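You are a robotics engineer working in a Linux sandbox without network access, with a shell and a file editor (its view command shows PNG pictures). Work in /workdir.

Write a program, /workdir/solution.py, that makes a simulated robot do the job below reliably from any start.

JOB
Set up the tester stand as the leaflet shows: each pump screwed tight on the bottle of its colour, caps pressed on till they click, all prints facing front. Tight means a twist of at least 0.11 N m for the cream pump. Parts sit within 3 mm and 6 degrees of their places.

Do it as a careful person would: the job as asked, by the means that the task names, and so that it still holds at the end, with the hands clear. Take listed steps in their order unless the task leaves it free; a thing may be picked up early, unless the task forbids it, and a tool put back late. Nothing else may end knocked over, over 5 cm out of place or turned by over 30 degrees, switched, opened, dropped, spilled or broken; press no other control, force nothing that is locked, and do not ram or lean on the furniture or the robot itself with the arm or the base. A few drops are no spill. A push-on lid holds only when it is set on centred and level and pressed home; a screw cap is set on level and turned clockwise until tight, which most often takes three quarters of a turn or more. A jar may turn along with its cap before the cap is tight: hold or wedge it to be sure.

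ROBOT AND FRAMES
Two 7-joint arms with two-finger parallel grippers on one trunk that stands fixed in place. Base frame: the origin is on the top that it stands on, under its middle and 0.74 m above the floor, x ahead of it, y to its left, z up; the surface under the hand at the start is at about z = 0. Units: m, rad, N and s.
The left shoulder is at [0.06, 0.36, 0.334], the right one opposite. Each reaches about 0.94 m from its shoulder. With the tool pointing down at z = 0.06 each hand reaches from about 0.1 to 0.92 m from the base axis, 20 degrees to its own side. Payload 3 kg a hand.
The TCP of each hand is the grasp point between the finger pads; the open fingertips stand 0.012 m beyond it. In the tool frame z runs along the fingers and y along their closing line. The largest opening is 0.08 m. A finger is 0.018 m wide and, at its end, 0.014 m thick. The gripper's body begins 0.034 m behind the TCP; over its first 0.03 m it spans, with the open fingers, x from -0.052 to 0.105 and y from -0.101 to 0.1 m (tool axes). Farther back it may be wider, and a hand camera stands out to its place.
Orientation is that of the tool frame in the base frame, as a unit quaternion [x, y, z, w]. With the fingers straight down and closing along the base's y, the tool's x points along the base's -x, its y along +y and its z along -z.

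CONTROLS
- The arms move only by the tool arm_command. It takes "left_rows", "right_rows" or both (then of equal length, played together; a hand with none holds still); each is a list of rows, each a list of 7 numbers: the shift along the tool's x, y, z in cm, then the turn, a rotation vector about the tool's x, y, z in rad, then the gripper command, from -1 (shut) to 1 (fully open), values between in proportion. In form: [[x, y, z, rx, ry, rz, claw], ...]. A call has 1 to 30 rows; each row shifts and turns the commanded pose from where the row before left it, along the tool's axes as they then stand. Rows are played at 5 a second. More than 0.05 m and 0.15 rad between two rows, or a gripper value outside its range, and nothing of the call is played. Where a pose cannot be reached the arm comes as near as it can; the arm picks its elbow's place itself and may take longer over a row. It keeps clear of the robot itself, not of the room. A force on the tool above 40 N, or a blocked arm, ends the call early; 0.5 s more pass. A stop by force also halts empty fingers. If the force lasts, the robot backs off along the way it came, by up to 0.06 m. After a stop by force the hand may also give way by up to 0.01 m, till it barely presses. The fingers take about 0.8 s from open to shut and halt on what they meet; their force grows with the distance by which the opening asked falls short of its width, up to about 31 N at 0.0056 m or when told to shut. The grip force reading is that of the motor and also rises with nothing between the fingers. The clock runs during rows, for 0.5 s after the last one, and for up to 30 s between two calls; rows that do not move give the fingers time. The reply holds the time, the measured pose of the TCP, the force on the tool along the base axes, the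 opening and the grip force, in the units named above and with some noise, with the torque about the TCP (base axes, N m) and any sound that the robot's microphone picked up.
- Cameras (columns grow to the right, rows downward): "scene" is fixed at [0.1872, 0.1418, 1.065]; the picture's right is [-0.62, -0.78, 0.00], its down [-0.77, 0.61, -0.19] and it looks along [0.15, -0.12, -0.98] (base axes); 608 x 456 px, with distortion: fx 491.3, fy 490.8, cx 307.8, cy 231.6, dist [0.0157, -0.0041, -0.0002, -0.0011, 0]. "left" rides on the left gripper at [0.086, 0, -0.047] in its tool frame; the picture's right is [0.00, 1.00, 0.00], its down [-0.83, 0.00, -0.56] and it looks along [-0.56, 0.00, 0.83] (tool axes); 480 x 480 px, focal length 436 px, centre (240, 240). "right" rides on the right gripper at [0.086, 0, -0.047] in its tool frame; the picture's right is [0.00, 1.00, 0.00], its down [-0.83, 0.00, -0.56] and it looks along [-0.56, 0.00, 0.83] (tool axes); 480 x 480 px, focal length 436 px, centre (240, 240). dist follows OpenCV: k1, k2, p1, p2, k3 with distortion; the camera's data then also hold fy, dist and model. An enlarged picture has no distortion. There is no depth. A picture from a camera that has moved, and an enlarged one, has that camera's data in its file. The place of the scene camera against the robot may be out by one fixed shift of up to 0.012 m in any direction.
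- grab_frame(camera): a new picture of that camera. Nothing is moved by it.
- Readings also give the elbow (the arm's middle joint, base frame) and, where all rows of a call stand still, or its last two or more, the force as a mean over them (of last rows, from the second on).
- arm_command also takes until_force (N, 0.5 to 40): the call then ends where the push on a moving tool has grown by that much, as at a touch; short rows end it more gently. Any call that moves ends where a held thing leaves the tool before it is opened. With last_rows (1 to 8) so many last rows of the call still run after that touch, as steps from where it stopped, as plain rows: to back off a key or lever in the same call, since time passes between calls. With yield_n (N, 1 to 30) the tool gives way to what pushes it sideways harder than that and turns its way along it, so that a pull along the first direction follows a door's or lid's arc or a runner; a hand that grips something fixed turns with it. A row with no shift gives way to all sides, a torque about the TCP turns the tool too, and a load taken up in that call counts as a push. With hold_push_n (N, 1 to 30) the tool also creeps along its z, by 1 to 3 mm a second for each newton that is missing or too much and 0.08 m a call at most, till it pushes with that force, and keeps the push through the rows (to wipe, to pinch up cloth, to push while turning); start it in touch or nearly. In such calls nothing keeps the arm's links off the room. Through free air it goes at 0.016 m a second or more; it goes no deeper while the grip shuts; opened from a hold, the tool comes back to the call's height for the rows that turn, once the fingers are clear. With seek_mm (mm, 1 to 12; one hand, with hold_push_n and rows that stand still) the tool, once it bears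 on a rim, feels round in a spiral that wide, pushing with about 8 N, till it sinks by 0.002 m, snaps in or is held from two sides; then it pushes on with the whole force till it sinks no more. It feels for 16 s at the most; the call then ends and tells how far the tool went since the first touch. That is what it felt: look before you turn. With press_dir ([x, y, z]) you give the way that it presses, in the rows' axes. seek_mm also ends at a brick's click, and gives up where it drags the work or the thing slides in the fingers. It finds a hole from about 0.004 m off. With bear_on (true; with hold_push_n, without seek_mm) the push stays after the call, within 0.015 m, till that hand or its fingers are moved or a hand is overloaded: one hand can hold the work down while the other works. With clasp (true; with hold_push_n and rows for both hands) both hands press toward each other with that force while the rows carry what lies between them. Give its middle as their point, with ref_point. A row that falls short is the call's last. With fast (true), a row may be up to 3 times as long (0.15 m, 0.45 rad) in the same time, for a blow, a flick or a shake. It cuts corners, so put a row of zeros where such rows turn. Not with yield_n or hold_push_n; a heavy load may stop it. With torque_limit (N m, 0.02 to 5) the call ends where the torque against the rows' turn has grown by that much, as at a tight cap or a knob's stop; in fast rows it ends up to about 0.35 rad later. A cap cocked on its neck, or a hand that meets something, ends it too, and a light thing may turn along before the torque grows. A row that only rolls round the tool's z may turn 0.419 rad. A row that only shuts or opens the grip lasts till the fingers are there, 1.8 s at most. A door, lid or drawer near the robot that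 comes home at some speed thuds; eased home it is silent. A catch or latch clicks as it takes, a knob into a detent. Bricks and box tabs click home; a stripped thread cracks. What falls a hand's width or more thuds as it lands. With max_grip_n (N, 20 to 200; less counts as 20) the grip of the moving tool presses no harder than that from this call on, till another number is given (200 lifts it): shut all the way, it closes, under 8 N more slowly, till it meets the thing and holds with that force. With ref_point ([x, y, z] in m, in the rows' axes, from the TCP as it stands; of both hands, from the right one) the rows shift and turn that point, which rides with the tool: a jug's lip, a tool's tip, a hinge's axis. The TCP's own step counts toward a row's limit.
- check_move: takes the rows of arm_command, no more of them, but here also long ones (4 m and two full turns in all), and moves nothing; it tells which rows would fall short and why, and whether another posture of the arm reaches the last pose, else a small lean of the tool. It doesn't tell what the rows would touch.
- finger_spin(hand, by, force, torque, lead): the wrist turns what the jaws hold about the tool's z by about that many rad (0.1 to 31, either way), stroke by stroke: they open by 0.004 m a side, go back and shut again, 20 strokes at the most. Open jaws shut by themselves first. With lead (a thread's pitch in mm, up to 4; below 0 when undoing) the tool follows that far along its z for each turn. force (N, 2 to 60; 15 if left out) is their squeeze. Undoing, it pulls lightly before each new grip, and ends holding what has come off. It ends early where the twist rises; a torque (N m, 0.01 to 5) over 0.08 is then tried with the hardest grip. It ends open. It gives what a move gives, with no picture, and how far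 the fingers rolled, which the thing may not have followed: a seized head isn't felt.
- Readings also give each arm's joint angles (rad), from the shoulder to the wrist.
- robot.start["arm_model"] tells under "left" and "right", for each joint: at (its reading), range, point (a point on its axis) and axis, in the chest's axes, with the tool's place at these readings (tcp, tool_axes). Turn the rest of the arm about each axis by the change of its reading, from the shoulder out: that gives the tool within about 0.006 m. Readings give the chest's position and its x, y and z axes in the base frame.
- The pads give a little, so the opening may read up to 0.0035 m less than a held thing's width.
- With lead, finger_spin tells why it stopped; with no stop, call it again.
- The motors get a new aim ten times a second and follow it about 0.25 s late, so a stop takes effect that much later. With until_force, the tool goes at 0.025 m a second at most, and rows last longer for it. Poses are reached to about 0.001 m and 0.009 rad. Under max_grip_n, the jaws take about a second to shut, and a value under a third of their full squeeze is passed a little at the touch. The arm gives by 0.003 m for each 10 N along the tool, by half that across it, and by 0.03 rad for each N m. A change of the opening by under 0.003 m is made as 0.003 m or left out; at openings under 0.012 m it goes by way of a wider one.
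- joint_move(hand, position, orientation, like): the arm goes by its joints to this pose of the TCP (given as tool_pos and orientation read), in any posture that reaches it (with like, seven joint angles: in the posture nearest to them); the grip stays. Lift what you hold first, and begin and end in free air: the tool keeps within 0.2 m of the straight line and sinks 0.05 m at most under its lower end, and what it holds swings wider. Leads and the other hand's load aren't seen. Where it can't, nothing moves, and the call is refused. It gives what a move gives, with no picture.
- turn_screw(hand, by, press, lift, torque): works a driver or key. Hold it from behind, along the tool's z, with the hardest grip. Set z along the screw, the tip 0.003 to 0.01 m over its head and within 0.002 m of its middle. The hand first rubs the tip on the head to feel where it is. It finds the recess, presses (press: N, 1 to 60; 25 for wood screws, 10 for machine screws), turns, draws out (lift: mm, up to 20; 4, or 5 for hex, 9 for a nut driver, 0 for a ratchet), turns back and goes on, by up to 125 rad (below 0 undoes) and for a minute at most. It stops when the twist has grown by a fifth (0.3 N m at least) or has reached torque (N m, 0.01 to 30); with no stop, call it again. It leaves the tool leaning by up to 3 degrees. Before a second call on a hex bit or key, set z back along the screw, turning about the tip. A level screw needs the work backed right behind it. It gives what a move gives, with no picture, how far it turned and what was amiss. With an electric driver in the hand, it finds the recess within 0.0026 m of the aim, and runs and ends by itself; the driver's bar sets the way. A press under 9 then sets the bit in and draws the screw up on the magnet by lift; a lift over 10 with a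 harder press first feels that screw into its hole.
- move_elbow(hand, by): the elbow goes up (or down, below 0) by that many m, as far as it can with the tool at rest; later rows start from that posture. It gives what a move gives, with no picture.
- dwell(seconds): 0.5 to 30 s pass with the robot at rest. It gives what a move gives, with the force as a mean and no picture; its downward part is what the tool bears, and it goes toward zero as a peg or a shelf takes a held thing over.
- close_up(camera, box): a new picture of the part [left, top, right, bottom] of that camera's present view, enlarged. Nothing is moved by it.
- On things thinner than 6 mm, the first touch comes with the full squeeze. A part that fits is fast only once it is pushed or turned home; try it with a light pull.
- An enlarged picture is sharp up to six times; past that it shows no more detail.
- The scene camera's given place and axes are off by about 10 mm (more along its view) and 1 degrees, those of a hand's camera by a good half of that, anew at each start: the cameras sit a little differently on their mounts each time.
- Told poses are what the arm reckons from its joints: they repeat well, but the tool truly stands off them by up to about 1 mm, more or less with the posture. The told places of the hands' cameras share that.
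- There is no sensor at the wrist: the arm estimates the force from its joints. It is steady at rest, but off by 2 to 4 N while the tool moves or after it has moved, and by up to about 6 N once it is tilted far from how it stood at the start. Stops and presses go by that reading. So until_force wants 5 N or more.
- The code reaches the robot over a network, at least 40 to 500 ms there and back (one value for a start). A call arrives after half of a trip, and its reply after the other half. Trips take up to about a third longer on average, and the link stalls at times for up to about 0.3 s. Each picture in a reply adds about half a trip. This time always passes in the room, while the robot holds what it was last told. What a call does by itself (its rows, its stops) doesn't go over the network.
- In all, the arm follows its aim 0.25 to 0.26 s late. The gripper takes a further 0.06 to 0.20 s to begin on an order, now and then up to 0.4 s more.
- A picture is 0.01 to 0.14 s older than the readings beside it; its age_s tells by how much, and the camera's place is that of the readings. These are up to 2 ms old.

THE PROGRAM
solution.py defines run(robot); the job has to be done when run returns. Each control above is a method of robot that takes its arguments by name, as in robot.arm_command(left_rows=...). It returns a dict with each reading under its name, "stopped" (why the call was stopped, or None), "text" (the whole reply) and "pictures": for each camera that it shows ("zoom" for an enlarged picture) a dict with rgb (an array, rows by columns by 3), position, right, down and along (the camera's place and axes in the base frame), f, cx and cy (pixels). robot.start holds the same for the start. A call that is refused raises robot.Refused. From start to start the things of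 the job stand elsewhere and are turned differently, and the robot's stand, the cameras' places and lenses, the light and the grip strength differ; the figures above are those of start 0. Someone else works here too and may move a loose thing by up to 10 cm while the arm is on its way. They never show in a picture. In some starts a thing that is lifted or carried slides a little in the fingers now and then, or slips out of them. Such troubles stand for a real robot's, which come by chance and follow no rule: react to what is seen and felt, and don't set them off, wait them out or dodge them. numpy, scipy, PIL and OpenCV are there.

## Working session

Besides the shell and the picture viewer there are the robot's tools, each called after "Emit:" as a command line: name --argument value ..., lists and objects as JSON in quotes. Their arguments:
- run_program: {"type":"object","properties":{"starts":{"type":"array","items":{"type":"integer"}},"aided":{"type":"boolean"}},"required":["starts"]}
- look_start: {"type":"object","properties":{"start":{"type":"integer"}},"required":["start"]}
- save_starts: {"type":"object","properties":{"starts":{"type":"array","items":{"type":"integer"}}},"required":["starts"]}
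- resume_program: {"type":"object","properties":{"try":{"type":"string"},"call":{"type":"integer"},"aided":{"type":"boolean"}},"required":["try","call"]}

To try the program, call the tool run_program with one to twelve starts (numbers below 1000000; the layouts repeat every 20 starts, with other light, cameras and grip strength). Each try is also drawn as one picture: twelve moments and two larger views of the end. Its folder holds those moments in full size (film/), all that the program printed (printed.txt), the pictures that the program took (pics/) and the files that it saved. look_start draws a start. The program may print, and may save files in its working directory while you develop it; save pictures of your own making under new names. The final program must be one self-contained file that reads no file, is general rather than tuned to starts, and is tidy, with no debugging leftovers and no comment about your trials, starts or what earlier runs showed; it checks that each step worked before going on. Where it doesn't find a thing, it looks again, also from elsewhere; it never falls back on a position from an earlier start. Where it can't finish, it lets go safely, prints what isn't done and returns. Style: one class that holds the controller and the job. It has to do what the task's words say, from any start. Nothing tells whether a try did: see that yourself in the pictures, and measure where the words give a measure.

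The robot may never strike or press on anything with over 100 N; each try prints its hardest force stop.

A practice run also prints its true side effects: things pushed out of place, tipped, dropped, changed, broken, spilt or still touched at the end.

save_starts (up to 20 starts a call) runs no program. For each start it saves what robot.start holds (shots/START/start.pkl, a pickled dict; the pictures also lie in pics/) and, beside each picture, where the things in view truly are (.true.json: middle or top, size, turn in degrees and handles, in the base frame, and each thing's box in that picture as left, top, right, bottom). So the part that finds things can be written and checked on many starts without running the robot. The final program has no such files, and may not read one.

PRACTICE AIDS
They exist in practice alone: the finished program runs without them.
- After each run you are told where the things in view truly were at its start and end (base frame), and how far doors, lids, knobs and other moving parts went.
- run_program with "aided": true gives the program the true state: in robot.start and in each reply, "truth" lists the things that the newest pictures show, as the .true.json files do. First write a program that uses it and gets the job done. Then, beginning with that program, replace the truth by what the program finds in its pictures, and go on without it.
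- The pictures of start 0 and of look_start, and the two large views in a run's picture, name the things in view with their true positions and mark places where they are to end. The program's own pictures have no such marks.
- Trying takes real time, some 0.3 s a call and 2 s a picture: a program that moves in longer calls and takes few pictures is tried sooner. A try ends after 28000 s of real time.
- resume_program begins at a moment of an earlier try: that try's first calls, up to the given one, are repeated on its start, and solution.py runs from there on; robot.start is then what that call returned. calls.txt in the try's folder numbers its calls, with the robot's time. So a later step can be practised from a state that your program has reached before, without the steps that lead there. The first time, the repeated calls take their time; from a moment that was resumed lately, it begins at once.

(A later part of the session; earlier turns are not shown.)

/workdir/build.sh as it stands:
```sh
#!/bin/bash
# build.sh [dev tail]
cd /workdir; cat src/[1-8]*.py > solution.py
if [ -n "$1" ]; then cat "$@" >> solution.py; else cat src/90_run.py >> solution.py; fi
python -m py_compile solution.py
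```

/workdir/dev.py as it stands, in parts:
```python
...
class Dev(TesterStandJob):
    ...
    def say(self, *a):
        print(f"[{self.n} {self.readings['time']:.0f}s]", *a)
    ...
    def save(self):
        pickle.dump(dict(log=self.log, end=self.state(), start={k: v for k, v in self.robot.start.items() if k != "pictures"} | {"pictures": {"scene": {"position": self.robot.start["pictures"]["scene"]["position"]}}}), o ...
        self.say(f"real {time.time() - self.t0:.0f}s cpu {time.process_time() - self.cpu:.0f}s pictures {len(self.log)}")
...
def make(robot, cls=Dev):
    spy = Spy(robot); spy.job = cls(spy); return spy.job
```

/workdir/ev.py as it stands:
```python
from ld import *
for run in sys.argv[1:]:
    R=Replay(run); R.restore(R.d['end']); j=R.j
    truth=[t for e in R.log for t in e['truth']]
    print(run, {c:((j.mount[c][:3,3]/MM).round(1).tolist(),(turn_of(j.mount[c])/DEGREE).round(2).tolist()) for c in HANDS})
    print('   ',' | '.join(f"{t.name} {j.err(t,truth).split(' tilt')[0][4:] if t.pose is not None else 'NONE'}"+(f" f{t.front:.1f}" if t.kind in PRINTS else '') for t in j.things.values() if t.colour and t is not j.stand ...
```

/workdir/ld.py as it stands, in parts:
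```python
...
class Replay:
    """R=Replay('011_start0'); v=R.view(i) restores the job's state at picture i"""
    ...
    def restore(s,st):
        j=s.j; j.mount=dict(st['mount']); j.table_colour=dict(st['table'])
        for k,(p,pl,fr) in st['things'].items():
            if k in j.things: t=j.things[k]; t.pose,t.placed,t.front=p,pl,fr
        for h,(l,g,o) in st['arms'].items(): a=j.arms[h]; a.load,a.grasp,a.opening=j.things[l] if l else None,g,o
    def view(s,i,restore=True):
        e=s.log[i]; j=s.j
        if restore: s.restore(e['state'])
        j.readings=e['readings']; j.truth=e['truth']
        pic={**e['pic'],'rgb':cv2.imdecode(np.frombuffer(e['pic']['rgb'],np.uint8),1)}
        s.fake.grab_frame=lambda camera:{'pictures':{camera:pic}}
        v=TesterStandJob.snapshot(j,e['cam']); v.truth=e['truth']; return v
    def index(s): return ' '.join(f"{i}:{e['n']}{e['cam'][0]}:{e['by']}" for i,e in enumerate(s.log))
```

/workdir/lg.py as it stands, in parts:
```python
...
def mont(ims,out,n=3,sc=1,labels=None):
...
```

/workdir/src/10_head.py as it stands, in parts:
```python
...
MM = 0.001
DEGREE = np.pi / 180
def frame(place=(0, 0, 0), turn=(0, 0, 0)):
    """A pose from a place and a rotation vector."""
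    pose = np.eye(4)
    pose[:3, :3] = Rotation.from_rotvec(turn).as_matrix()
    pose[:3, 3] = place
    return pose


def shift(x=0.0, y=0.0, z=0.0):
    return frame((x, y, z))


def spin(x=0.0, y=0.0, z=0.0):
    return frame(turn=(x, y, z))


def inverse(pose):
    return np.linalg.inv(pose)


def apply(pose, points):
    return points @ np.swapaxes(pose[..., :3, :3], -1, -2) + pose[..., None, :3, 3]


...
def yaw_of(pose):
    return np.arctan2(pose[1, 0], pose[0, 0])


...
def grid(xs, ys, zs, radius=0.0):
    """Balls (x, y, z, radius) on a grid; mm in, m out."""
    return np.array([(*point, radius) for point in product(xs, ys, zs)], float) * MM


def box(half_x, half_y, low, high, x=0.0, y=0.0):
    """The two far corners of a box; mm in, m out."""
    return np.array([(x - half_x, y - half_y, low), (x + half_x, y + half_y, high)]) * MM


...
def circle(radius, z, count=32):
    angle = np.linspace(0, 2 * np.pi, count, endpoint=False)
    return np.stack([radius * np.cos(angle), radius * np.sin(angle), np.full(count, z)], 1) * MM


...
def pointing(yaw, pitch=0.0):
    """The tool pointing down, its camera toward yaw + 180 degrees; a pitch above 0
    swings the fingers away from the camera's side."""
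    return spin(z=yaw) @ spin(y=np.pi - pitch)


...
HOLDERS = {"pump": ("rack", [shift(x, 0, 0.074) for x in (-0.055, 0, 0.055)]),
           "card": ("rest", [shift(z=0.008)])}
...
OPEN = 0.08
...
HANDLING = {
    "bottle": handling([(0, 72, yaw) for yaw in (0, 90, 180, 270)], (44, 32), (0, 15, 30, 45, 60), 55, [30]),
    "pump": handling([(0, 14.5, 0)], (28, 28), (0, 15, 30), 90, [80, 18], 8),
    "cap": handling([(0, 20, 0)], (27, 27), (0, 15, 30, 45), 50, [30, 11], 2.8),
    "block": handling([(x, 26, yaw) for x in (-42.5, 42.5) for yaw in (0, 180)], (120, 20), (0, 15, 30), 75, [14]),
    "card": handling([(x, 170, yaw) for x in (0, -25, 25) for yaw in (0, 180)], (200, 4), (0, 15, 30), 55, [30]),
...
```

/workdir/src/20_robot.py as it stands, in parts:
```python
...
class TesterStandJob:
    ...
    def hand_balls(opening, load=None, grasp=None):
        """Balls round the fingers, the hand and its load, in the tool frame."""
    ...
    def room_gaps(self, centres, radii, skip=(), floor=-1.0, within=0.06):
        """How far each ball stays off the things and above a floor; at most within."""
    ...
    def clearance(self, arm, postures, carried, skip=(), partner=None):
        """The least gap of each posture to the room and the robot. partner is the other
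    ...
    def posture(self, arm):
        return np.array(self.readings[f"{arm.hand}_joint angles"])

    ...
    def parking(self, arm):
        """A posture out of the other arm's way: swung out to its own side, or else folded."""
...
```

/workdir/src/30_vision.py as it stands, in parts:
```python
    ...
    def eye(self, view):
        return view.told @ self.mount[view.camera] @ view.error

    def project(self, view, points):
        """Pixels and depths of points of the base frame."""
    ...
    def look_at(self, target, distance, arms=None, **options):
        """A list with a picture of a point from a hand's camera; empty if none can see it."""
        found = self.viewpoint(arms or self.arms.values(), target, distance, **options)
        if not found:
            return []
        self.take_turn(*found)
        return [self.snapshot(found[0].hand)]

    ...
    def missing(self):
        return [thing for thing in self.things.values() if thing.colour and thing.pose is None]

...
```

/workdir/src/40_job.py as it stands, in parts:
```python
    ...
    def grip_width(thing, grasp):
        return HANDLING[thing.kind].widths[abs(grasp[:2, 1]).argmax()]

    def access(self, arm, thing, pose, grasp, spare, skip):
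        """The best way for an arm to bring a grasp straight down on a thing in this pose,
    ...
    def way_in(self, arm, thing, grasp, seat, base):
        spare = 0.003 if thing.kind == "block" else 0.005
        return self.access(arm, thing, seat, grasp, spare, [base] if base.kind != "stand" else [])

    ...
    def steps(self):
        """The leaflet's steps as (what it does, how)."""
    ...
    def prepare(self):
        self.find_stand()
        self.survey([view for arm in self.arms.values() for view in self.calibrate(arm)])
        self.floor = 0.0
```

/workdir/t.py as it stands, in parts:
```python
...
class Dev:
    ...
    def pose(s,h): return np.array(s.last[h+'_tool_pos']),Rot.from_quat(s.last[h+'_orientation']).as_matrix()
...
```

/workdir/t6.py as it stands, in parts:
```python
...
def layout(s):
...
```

```bash
cd /workdir && cat > t7.py <<'E'
from t6 import *
def who(j,poses,balls,skip):
    best=(1,None,None)
    for t in j.things.values():
        if t.pose is None or any(t is x for x in skip): continue
        g=j.room_gaps(apply(poses,balls[:,:3]),balls[:,3],[x for x in j.things.values() if x is not t])
        if g.min()<best[0]: a=np.unravel_index(g.argmin(),g.shape); best=(g.min(),t.name,a[0],(balls[a[1]]/MM).round().astype(int).tolist())
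    return (round(best[0]/MM,1),*best[1:])
for s,target in ((0,'card'),(3,'card'),(7,'card'),(14,'card'),(1,'block'),(7,'block'),(9,'block'),(10,'block'),(11,'block'),(1,'green pump'),(1,'orange pump'),(14,'pink pump'),(16,'pink pump')):
    j=layout(s)
    for name,(f,th,seat,*rest) in j.steps():
        if th.name==target: break
        th.pose=seat
    loc=inverse(j.stand.pose)@th.pose; print(s,target,'at',loc[:3,3],round(yaw_of(loc)/DEGREE),'base',th.pose[:2,3])
    k=HANDLING[th.kind]; e=rest[1] if len(rest)>1 else np.eye(4); hold=[j.things[HOLDERS[th.kind][0]]] if th.kind in HOLDERS else []
    for x,h,yaw in k.grips[:4]:
        g=shift(x*MM,0,h*MM)@pointing(yaw*DEGREE); hand=j.hand_balls(j.grip_width(th,g)+.01)
        o=[]
        for P,skip in ((th.pose,hold),(seat@e,[rest[0]] if rest[0].kind!='stand' else [])):
            o.append(max((who(j,np.array([shift(z=z)@P@spin(z=a)@g for z in np.linspace(k.clear,0,5)]),hand,[th,*skip]) for a in np.arange(0,360,30 if k.round else 360)*DEGREE),key=lambda r:r[0]))
        print('    ',x,yaw,o,[(bool(j.access(a,th,th.pose,g,.005,hold)),bool(j.way_in(a,th,g,seat@e,rest[0]))) for a in j.arms.values()])
E
python t7.py | sed 's/np.int64//g; s/np.float64//g; s/True/T/g; s/False/F/g'
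```

```text
0 card at [-0.253  0.187  0.008] -6 base [0.547 0.353]
     0 0 [((-12.0), 'leaflet', (4), [-9, 90, -60, 12]), ((43.9), 'cap 2', (4), [-3, -13, 6, 6])] [(F, T), (F, T)]
     0 180 [((-12.0), 'leaflet', (4), [-9, -92, -60, 12]), ((43.9), 'cap 2', (4), [-3, 13, 6, 6])] [(F, T), (F, T)]
     -25 0 [((-12.0), 'leaflet', (4), [-9, 90, -60, 12]), ((44.6), 'cap 2', (4), [-3, -13, 6, 6])] [(F, T), (F, T)]
     -25 180 [((-12.0), 'leaflet', (4), [9, -92, -60, 12]), ((44.6), 'cap 2', (4), [3, 13, 6, 6])] [(F, T), (F, T)]
3 card at [-0.237  0.164  0.008] -1 base [0.524 0.437]
     0 0 [((-3.0), 'leaflet', (4), [9, 95, -43, 9]), ((43.9), 'cap 2', (4), [-3, -13, 6, 6])] [(F, T), (F, T)]
     0 180 [((-3.0), 'leaflet', (4), [-9, -95, -43, 9]), ((43.9), 'cap 2', (4), [-3, 13, 6, 6])] [(F, T), (F, T)]
     -25 0 [((-3.3), 'leaflet', (4), [9, 95, -43, 9]), ((44.6), 'cap 2', (4), [-3, -13, 6, 6])] [(F, T), (F, T)]
     -25 180 [((-3.3), 'leaflet', (4), [-9, -95, -43, 9]), ((44.6), 'cap 2', (4), [3, 13, 6, 6])] [(F, T), (F, T)]
7 card at [-0.28   0.181  0.008] -7 base [0.325 0.156]
     0 0 [((-9.0), 'leaflet', (3), [-9, 95, -43, 9]), ((43.9), 'cap 2', (4), [3, -13, 6, 6])] [(F, T), (F, T)]
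     0 180 [((-9.0), 'leaflet', (3), [9, -95, -43, 9]), ((43.9), 'cap 2', (4), [3, 13, 6, 6])] [(F, T), (F, T)]
     -25 0 [((3.2), 'leaflet', (4), [-9, 90, -60, 12]), ((44.6), 'cap 2', (4), [-3, -13, 6, 6])] [(F, T), (F, T)]
     -25 180 [((2.7), 'leaflet', (4), [9, -92, -60, 12]), ((44.6), 'cap 2', (4), [3, 13, 6, 6])] [(F, T), (F, T)]
14 card at [-0.27   0.192  0.008] 6 base [0.552 0.27 ]
     0 0 [((-11.5), 'leaflet', (4), [-9, 90, -60, 12]), ((43.9), 'cap 2', (4), [-3, -13, 6, 6])] [(F, T), (F, T)]
     0 180 [((-11.3), 'leaflet', (3), [9, -92, -60, 12]), ((43.9), 'cap 2', (4), [-3, 13, 6, 6])] [(F, T), (F, T)]
     -25 0 [((13.1), 'leaflet', (4), [-9, 77, -60, 12]), ((44.6), 'cap 2', (4), [-3, -13, 6, 6])] [(F, T), (F, T)]
     -25 180 [((12.8), 'leaflet', (4), [9, -79, -60, 12]), ((44.6), 'cap 2', (4), [3, 13, 6, 6])] [(F, T), (F, T)]
1 block at [ 0.182 -0.06   0.   ] 96 base [ 0.3   -0.382]
     -42.5 0 [((35.0), 'stand', (4), [-3, 21, 6, 6]), ((5.3), 'pink bottle', (4), [-9, 65, -43, 9])] [(F, T), (F, T)]
     -42.5 180 [((35.0), 'stand', (4), [3, -21, 6, 6]), ((5.3), 'pink bottle', (4), [9, -65, -43, 9])] [(F, T), (F, T)]
     42.5 0 [((-12.4), 'cap 3', (3), [0, 80, -88, 25]), ((5.3), 'pink bottle', (4), [9, 65, -43, 9])] [(F, T), (F, T)]
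     42.5 180 [((-12.4), 'cap 3', (3), [0, -80, -88, 25]), ((5.3), 'pink bottle', (4), [-9, -65, -43, 9])] [(F, T), (F, T)]
7 block at [-0.0559  0.1421  0.    ] 24 base [ 0.456 -0.03 ]
     -42.5 0 [((-25.0), 'shelf', (3), [0, 80, -88, 25]), ((5.3), 'green bottle', (4), [9, 65, -43, 9])] [(F, T), (F, T)]
     -42.5 180 [((-25.0), 'shelf', (3), [0, -80, -88, 25]), ((5.3), 'pink bottle', (4), [9, -65, -43, 9])] [(F, T), (F, T)]
     42.5 0 [((-25.0), 'shelf', (3), [0, 40, -88, 25]), ((5.3), 'pink bottle', (4), [9, 65, -43, 9])] [(F, T), (F, T)]
     42.5 180 [((-32.0), 'shelf', (1), [92, 0, -64, 32]), ((5.3), 'orange bottle', (4), [9, -65, -43, 9])] [(F, T), (F, T)]
9 block at [-0.0643  0.1435  0.    ] -179 base [ 0.451 -0.023]
     -42.5 0 [((-25.0), 'shelf', (3), [0, -80, -88, 25]), ((5.3), 'green bottle', (4), [9, 65, -43, 9])] [(F, T), (F, T)]
     -42.5 180 [((-25.0), 'shelf', (3), [0, 60, -88, 25]), ((5.3), 'pink bottle', (4), [9, -65, -43, 9])] [(F, T), (F, T)]
     42.5 0 [((-25.0), 'shelf', (3), [0, -80, -88, 25]), ((5.3), 'pink bottle', (4), [9, 65, -43, 9])] [(F, T), (F, T)]
     42.5 180 [((-25.0), 'shelf', (3), [0, 60, -88, 25]), ((5.3), 'orange bottle', (4), [9, -65, -43, 9])] [(F, T), (F, T)]
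10 block at [-0.059  0.115  0.   ] 1 base [0.475 0.159]
     -42.5 0 [((-25.0), 'shelf', (3), [0, 80, -88, 25]), ((5.3), 'green bottle', (4), [9, 65, -43, 9])] [(F, T), (F, T)]
     -42.5 180 [((-25.0), 'shelf', (3), [0, -80, -88, 25]), ((5.3), 'pink bottle', (4), [9, -65, -43, 9])] [(F, T), (F, T)]
     42.5 0 [((-25.0), 'shelf', (3), [0, 80, -88, 25]), ((5.3), 'pink bottle', (4), [9, 65, -43, 9])] [(F, T), (F, T)]
     42.5 180 [((-25.0), 'shelf', (3), [0, -80, -88, 25]), ((5.3), 'orange bottle', (4), [9, -65, -43, 9])] [(F, T), (F, T)]
11 block at [-0.179  0.067  0.   ] -89 base [0.427 0.379]
     -42.5 0 [((-32.0), 'shelf', (1), [92, 0, -64, 32]), ((5.3), 'pink bottle', (4), [-9, 65, -43, 9])] [(F, T), (F, T)]
     -42.5 180 [((-15.5), 'card', (3), [0, 72, -135, 28]), ((5.3), 'pink bottle', (4), [9, -65, -43, 9])] [(F, T), (F, T)]
     42.5 0 [((-12.6), 'cap 1', (3), [0, 80, -88, 25]), ((5.3), 'pink bottle', (4), [9, 65, -43, 9])] [(F, T), (F, T)]
     42.5 180 [((-12.6), 'cap 1', (3), [0, -80, -88, 25]), ((5.3), 'pink bottle', (4), [-9, -65, -43, 9])] [(F, T), (F, T)]
1 green pump at [0.279 0.192 0.074] 19 base [ 0.552 -0.479]
     0 0 [((-16.0), 'shelf', (4), [-38, -5, -57, 16]), ((42.7), 'pink bottle', (4), [92, 0, -64, 32])] [(F, T), (F, T)]
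1 orange pump at [0.227 0.174 0.074] 19 base [ 0.534 -0.427]
     0 0 [((-16.0), 'shelf', (4), [-38, -5, -57, 16]), ((35.7), 'pink pump', (4), [-38, 5, -57, 16])] [(F, T), (F, T)]
14 pink pump at [0.221 0.188 0.074] -31 base [ 0.548 -0.221]
     0 0 [((-16.0), 'shelf', (4), [-38, -5, -57, 16]), ((35.7), 'green pump', (4), [-38, 5, -57, 16])] [(F, T), (F, T)]
16 pink pump at [0.185 0.178 0.074] -31 base [ 0.538 -0.285]
     0 0 [((-16.0), 'shelf', (4), [-38, -5, -57, 16]), ((35.7), 'green pump', (4), [-38, 5, -57, 16])] [(F, T), (F, T)]
```

```bash
cd /workdir && cat > t2.py <<'E'
from ld import *
def wire(im,j,v,pose,boxes,sc,col=(255,0,0)):
    for b in boxes:
        C=np.array(list(product(*b.T)))
        for a in range(8):
            for d in (1,2,4):
                if not a&d:
                    px,dep=j.project(v,apply(pose,np.linspace(C[a],C[a|d],60))); px=(px+.5)*sc-.5
                    for u,z in zip(px,dep):
                        if z>.03 and abs(u).max()<3000: cv2.circle(im,tuple((u*16).astype(int)),14,col,-1,cv2.LINE_AA,4)
if __name__=='__main__':
  ims=[];lab=[]
  for run in ('012_start0','012_start1','012_start10','012_start17'):
    R=Replay(run); j=R.j; S=R.d['end']['things']['stand'][0]
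    t=[t for e in R.log for t in e['truth'] if t['name']=='leaflet'][0]; loc=apply(inverse(S),np.array([t['centre']]))[0]; print(run,loc,t)
    sc=[]
    for i,e in enumerate(R.log[1:],1):
        R.restore(R.d['end']); v=R.view(i,False)
        px,dep=j.project(v,apply(S,grid(range(-300,301,20),(210,250,300),[140])[:,:3])); sc.append(((((px>0)&(px<480)).all(1)&(dep>.03)).sum(),i))
    for _,i in sorted(sc)[-2:]:
        R.restore(R.d['end']); v=R.view(i,False); im=np.clip(v.raw*1.2,0,255).astype(np.uint8)
        wire(im,j,v,S,[box(300,112,120,140,y=322)],1); wire(im,j,v,S@frame((loc[0],.228,.14),(-29*DEGREE,0,0)),[box(210,1,0,300)],1,(0,0,255)); ims.append(im); lab.append(f'{run} {i}')
  lg.mont(ims,'pics/a.png',4,.82,lab)
E
python t2.py
```

```text
012_start0 [-0.0016  0.3236  0.273 ] {'name': 'leaflet', 'centre': [0.684, 0.1, 0.273], 'size': [0.42, 0.193, 0.265], 'yaw': -90.0, 'tilt': 0, 'foot_top_z': [0.14, 0.405]}
012_start1 [-0.0029  0.3247  0.2734] {'name': 'leaflet', 'centre': [0.684, -0.2, 0.273], 'size': [0.42, 0.193, 0.265], 'yaw': -90.0, 'tilt': 0, 'foot_top_z': [0.14, 0.405]}
012_start10 [-0.0041  0.3208  0.273 ] {'name': 'leaflet', 'centre': [0.681, 0.102, 0.273], 'size': [0.42, 0.193, 0.265], 'yaw': -90.0, 'tilt': 0, 'foot_top_z': [0.14, 0.405]}
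012_start17 [-0.0421  0.327   0.2731] {'name': 'leaflet', 'centre': [0.687, -0.059, 0.273], 'size': [0.42, 0.193, 0.265], 'yaw': -90.0, 'tilt': 0, 'foot_top_z': [0.14, 0.405]}
```

View /workdir/pics/a.png

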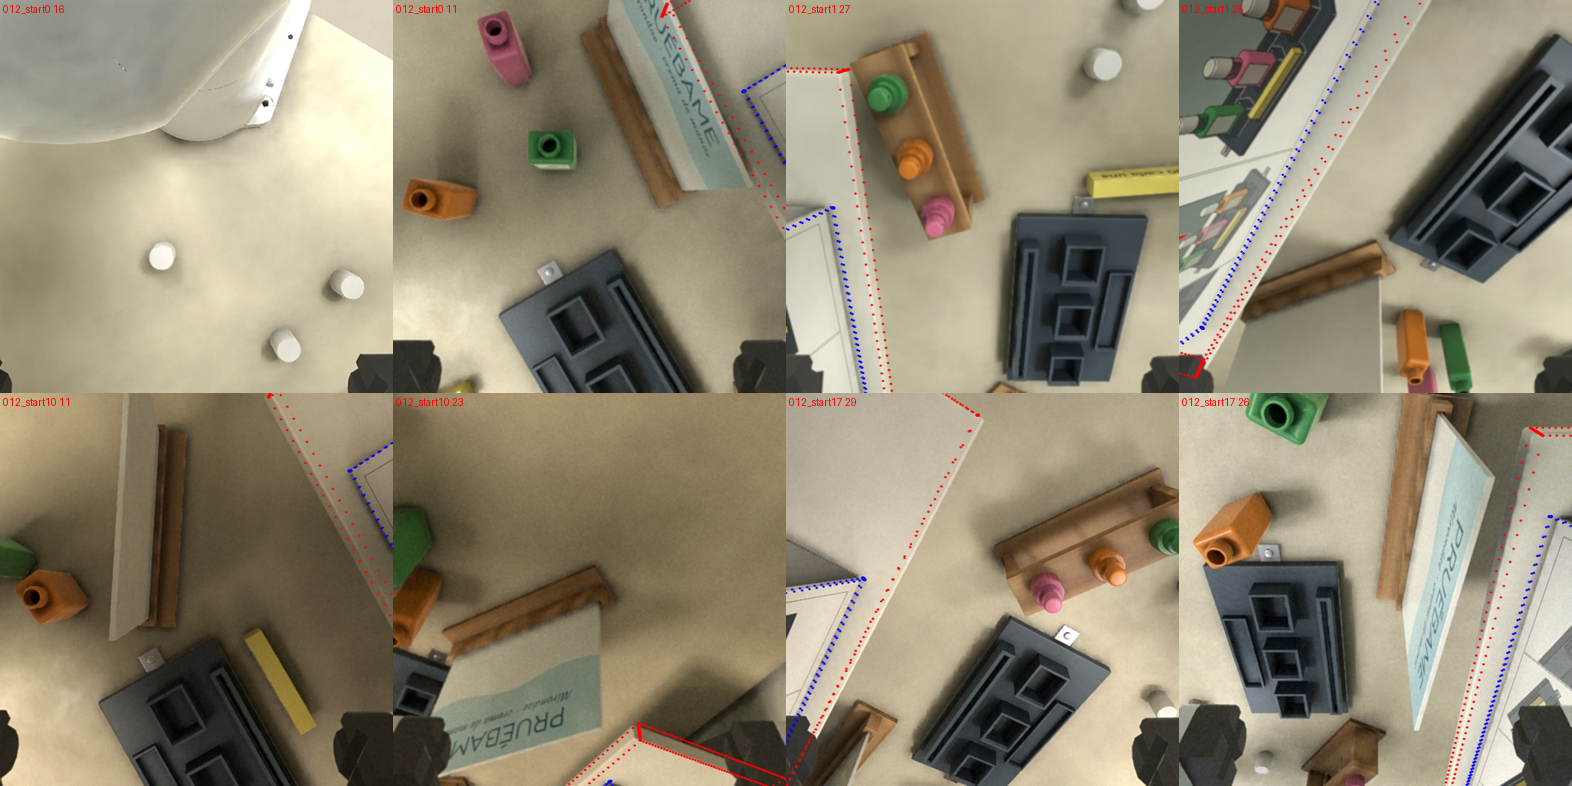

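```bash
cd /workdir && cat > r_shelf.py <<'E'
def run(robot):
    j = make(robot)
    try:
        j.prepare()
        j.say("missing", [t.name for t in j.missing()])
        S = j.stand.pose; y = yaw_of(S)
        for (x, yy, z), d, hs, leans in (((0, .21, .11), .28, (90,), (75, 65)), ((0.28, .21, .12), .3, (120, 140), (65, 55)), ((-0.28, .21, .12), .3, (60, 40), (65, 55)),
                                        ((0.25, .2, .13), .22, (90, 60, 120), (0, 10)), ((-0.1, .2, .13), .22, (90, 60, 120), (0, 10))):
            j.look_at((S @ shift(x, yy, z))[:3, 3], d, headings=y + np.array(hs) * DEGREE, leans=leans)
    except Setback as e:
        j.say("SETBACK", e)
    finally:
        j.save()
E
./build.sh dev.py r_shelf.py
```

```text
(no output)
```

Emit:
run_program --starts '[1,9]' --aided true

```text
start 1: the program ran to its end; ended at 84 s after 54 calls; force stops 0; side effects: none; picture: runs/013_start1/film.png
truly, at the start (base frame, m): hand cream bottle middle [0.248, 0.05, 0.048], turned -46.0 degrees; hand cream bottle middle [0.32, 0.057, 0.048], turned -74.0 degrees; poster card middle [0.478, 0.056, 0.098], turned -122.0 degrees; price block middle [0.3, -0.382, 0.013], turned 6.0 degrees; cream pump middle [0.552, -0.479, 0.064], turned -71.0 degrees; dust cap middle [0.366, -0.499, 0.015], turned -60.0 degrees; cream pump middle [0.516, -0.375, 0.064], turned -71.0 degrees; dust cap middle [0.339, -0.557, 0.015], turned -98.0 degrees; cream pump middle [0.534, -0.427, 0.064], turned -71.0 degrees; dust cap middle [0.267, -0.619, 0.015], turned 138.0 degrees; leaflet middle [0.684, -0.2, 0.273], turned -90.0 degrees; pump rack middle [0.534, -0.427, 0.037], turned -71.0 degrees; card rest middle [0.478, 0.056, 0.016], turned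 -122.0 degrees
truly, at the end (base frame, m): hand cream bottle middle [0.248, 0.05, 0.048], turned -46.0 degrees; hand cream bottle middle [0.32, 0.057, 0.048], turned -74.0 degrees; poster card middle [0.478, 0.056, 0.098], turned -122.0 degrees; price block middle [0.3, -0.382, 0.013], turned 6.0 degrees; cream pump middle [0.552, -0.479, 0.064], turned -71.0 degrees; dust cap middle [0.366, -0.499, 0.015], turned -60.0 degrees; cream pump middle [0.516, -0.375, 0.064], turned -71.0 degrees; dust cap middle [0.339, -0.557, 0.015], turned -98.0 degrees; cream pump middle [0.534, -0.427, 0.064], turned -71.0 degrees; dust cap middle [0.267, -0.619, 0.015], turned 138.0 degrees; pump rack middle [0.534, -0.427, 0.037], turned -71.0 degrees; leaflet middle [0.684, -0.2, 0.273], turned -90.0 degrees
[44 61s] missing []
[54 84s] real 63s cpu 9s pictures 24

start 9: the program ran to its end; ended at 56 s after 39 calls; force stops 0; side effects: none; picture: runs/013_start9/film.png
truly, at the start (base frame, m): hand cream bottle middle [0.07, 0.128, 0.048], turned 119.0 degrees; hand cream bottle middle [-0.038, 0.16, 0.048], turned -78.0 degrees; hand cream bottle middle [0.08, -0.09, 0.048], turned 145.0 degrees; poster card middle [0.213, 0.187, 0.098], turned -28.0 degrees; price block middle [0.451, -0.023, 0.013], turned 136.0 degrees; cream pump middle [0.603, -0.277, 0.064], turned -11.0 degrees; dust cap middle [0.387, -0.286, 0.015], turned -65.0 degrees; cream pump middle [0.495, -0.256, 0.064], turned -11.0 degrees; dust cap middle [0.416, -0.366, 0.015], turned -40.0 degrees; cream pump middle [0.549, -0.267, 0.064], turned -11.0 degrees; dust cap middle [0.49, -0.46, 0.015], turned -42.0 degrees; leaflet middle [0.554, 0.13, 0.273], turned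 -45.0 degrees; pump rack middle [0.549, -0.267, 0.037], turned -11.0 degrees
truly, at the end (base frame, m): hand cream bottle middle [0.07, 0.128, 0.048], turned 119.0 degrees; hand cream bottle middle [-0.038, 0.16, 0.048], turned -78.0 degrees; hand cream bottle middle [0.08, -0.09, 0.048], turned 145.0 degrees; poster card middle [0.213, 0.187, 0.098], turned -28.0 degrees; price block middle [0.451, -0.023, 0.013], turned 136.0 degrees; cream pump middle [0.603, -0.277, 0.064], turned -11.0 degrees; dust cap middle [0.387, -0.286, 0.015], turned -65.0 degrees; cream pump middle [0.495, -0.256, 0.064], turned -11.0 degrees; dust cap middle [0.416, -0.366, 0.015], turned -40.0 degrees; cream pump middle [0.549, -0.267, 0.064], turned -11.0 degrees; dust cap middle [0.49, -0.46, 0.015], turned -42.0 degrees
[39 56s] SETBACK the left arm finds no clear way
[39 56s] real 44s cpu 5s pictures 16
```

```bash
cd /workdir && python ev.py 013_start1 | cut -c1-900; cat > t8.py <<'E'
from t2 import *
R=Replay('013_start1'); j=R.j; S=R.d['end']['things']['stand'][0]; ims=[]; print(S[:3,3],yaw_of(S)/DEGREE)
for i in range(len(R.log)-5,len(R.log)):
    R.restore(R.d['end']); v=R.view(i,False); im=np.clip(v.raw*1.2,0,255).astype(np.uint8)
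    wire(im,j,v,S,[box(300,112,120,140,y=317)],1); ims.append(im)
lg.mont(ims,'pics/a.png',3,1.05)
R=Replay('013_start9'); j=R.j; R.view(len(R.log)-1); print(R.index()[-200:]); print(j.stand.pose[:3,3],yaw_of(j.stand.pose)/DEGREE)
for a in j.arms.values(): print(a.hand,j.posture(a),j.clearance(a,j.posture(a)[None],j.hand_balls(OPEN)),j.parking(a),j.clearance(a,j.parking(a)[None],j.hand_balls(OPEN)))
E
python t8.py
```

```text
013_start1 {'left': ([4.4, 4.1, -12.9], [-0.45, 0.03, -0.01]), 'right': ([-0.8, -3.6, 9.8], [0.04, 0.45, -0.56])}
    rack [-0.4  0.2 -0. ] yaw 180.0 | rest [0.6 1.8 0. ] yaw 179.3 | card [0.3 1.2 0. ] yaw -0.6 f0.5 | block [-2.4  2.   0. ] yaw 179.6 f1.1 | green bottle [-0.2  2.9 -0.5] yaw 6.0 f0.8 | green pump [ 0.7 -0.2 -0. ] | pink bottle [-0.3 -0.3 -0.5] yaw 1.7 f0.0 | pink pump [ 0.4 -0.4  0. ] | orange bottle [-1.5  2.  -0.5] yaw 8.3 f1.2 | orange pump [-0.1 -0.4  0. ] | cap 1 [-0.3  1.5 -0.5] | cap 2 [-0.3  0.6 -0.5] | cap 3 [-0.4 -0.3 -0.5]
[ 0.3591 -0.1982 -0.    ] -90.38279831033694
t<calibrate 8:21r:look_at<calibrate 9:23r:look_at<calibrate 10:25r:look_at<calibrate 11:27r:look_at<calibrate 12:29r:look_at<calibrate 13:31r:look_at<survey 14:35l:look_at<survey 15:39l:look_at<survey
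[ 0.3256 -0.0989 -0.    ] -44.93854579396852
left [ 2.135 -0.417  0.244  2.433 -0.316  1.552 -0.724] [0.0133] [ 0.     -1.15    0.      2.35    0.      1.9416  0.    ] [0.06]
right [-1.621 -0.55   0.016  2.4    0.01   1.292 -0.009] [0.06] [-1.6    -0.55    0.      2.4     0.      1.2916  0.    ] [0.06]
```

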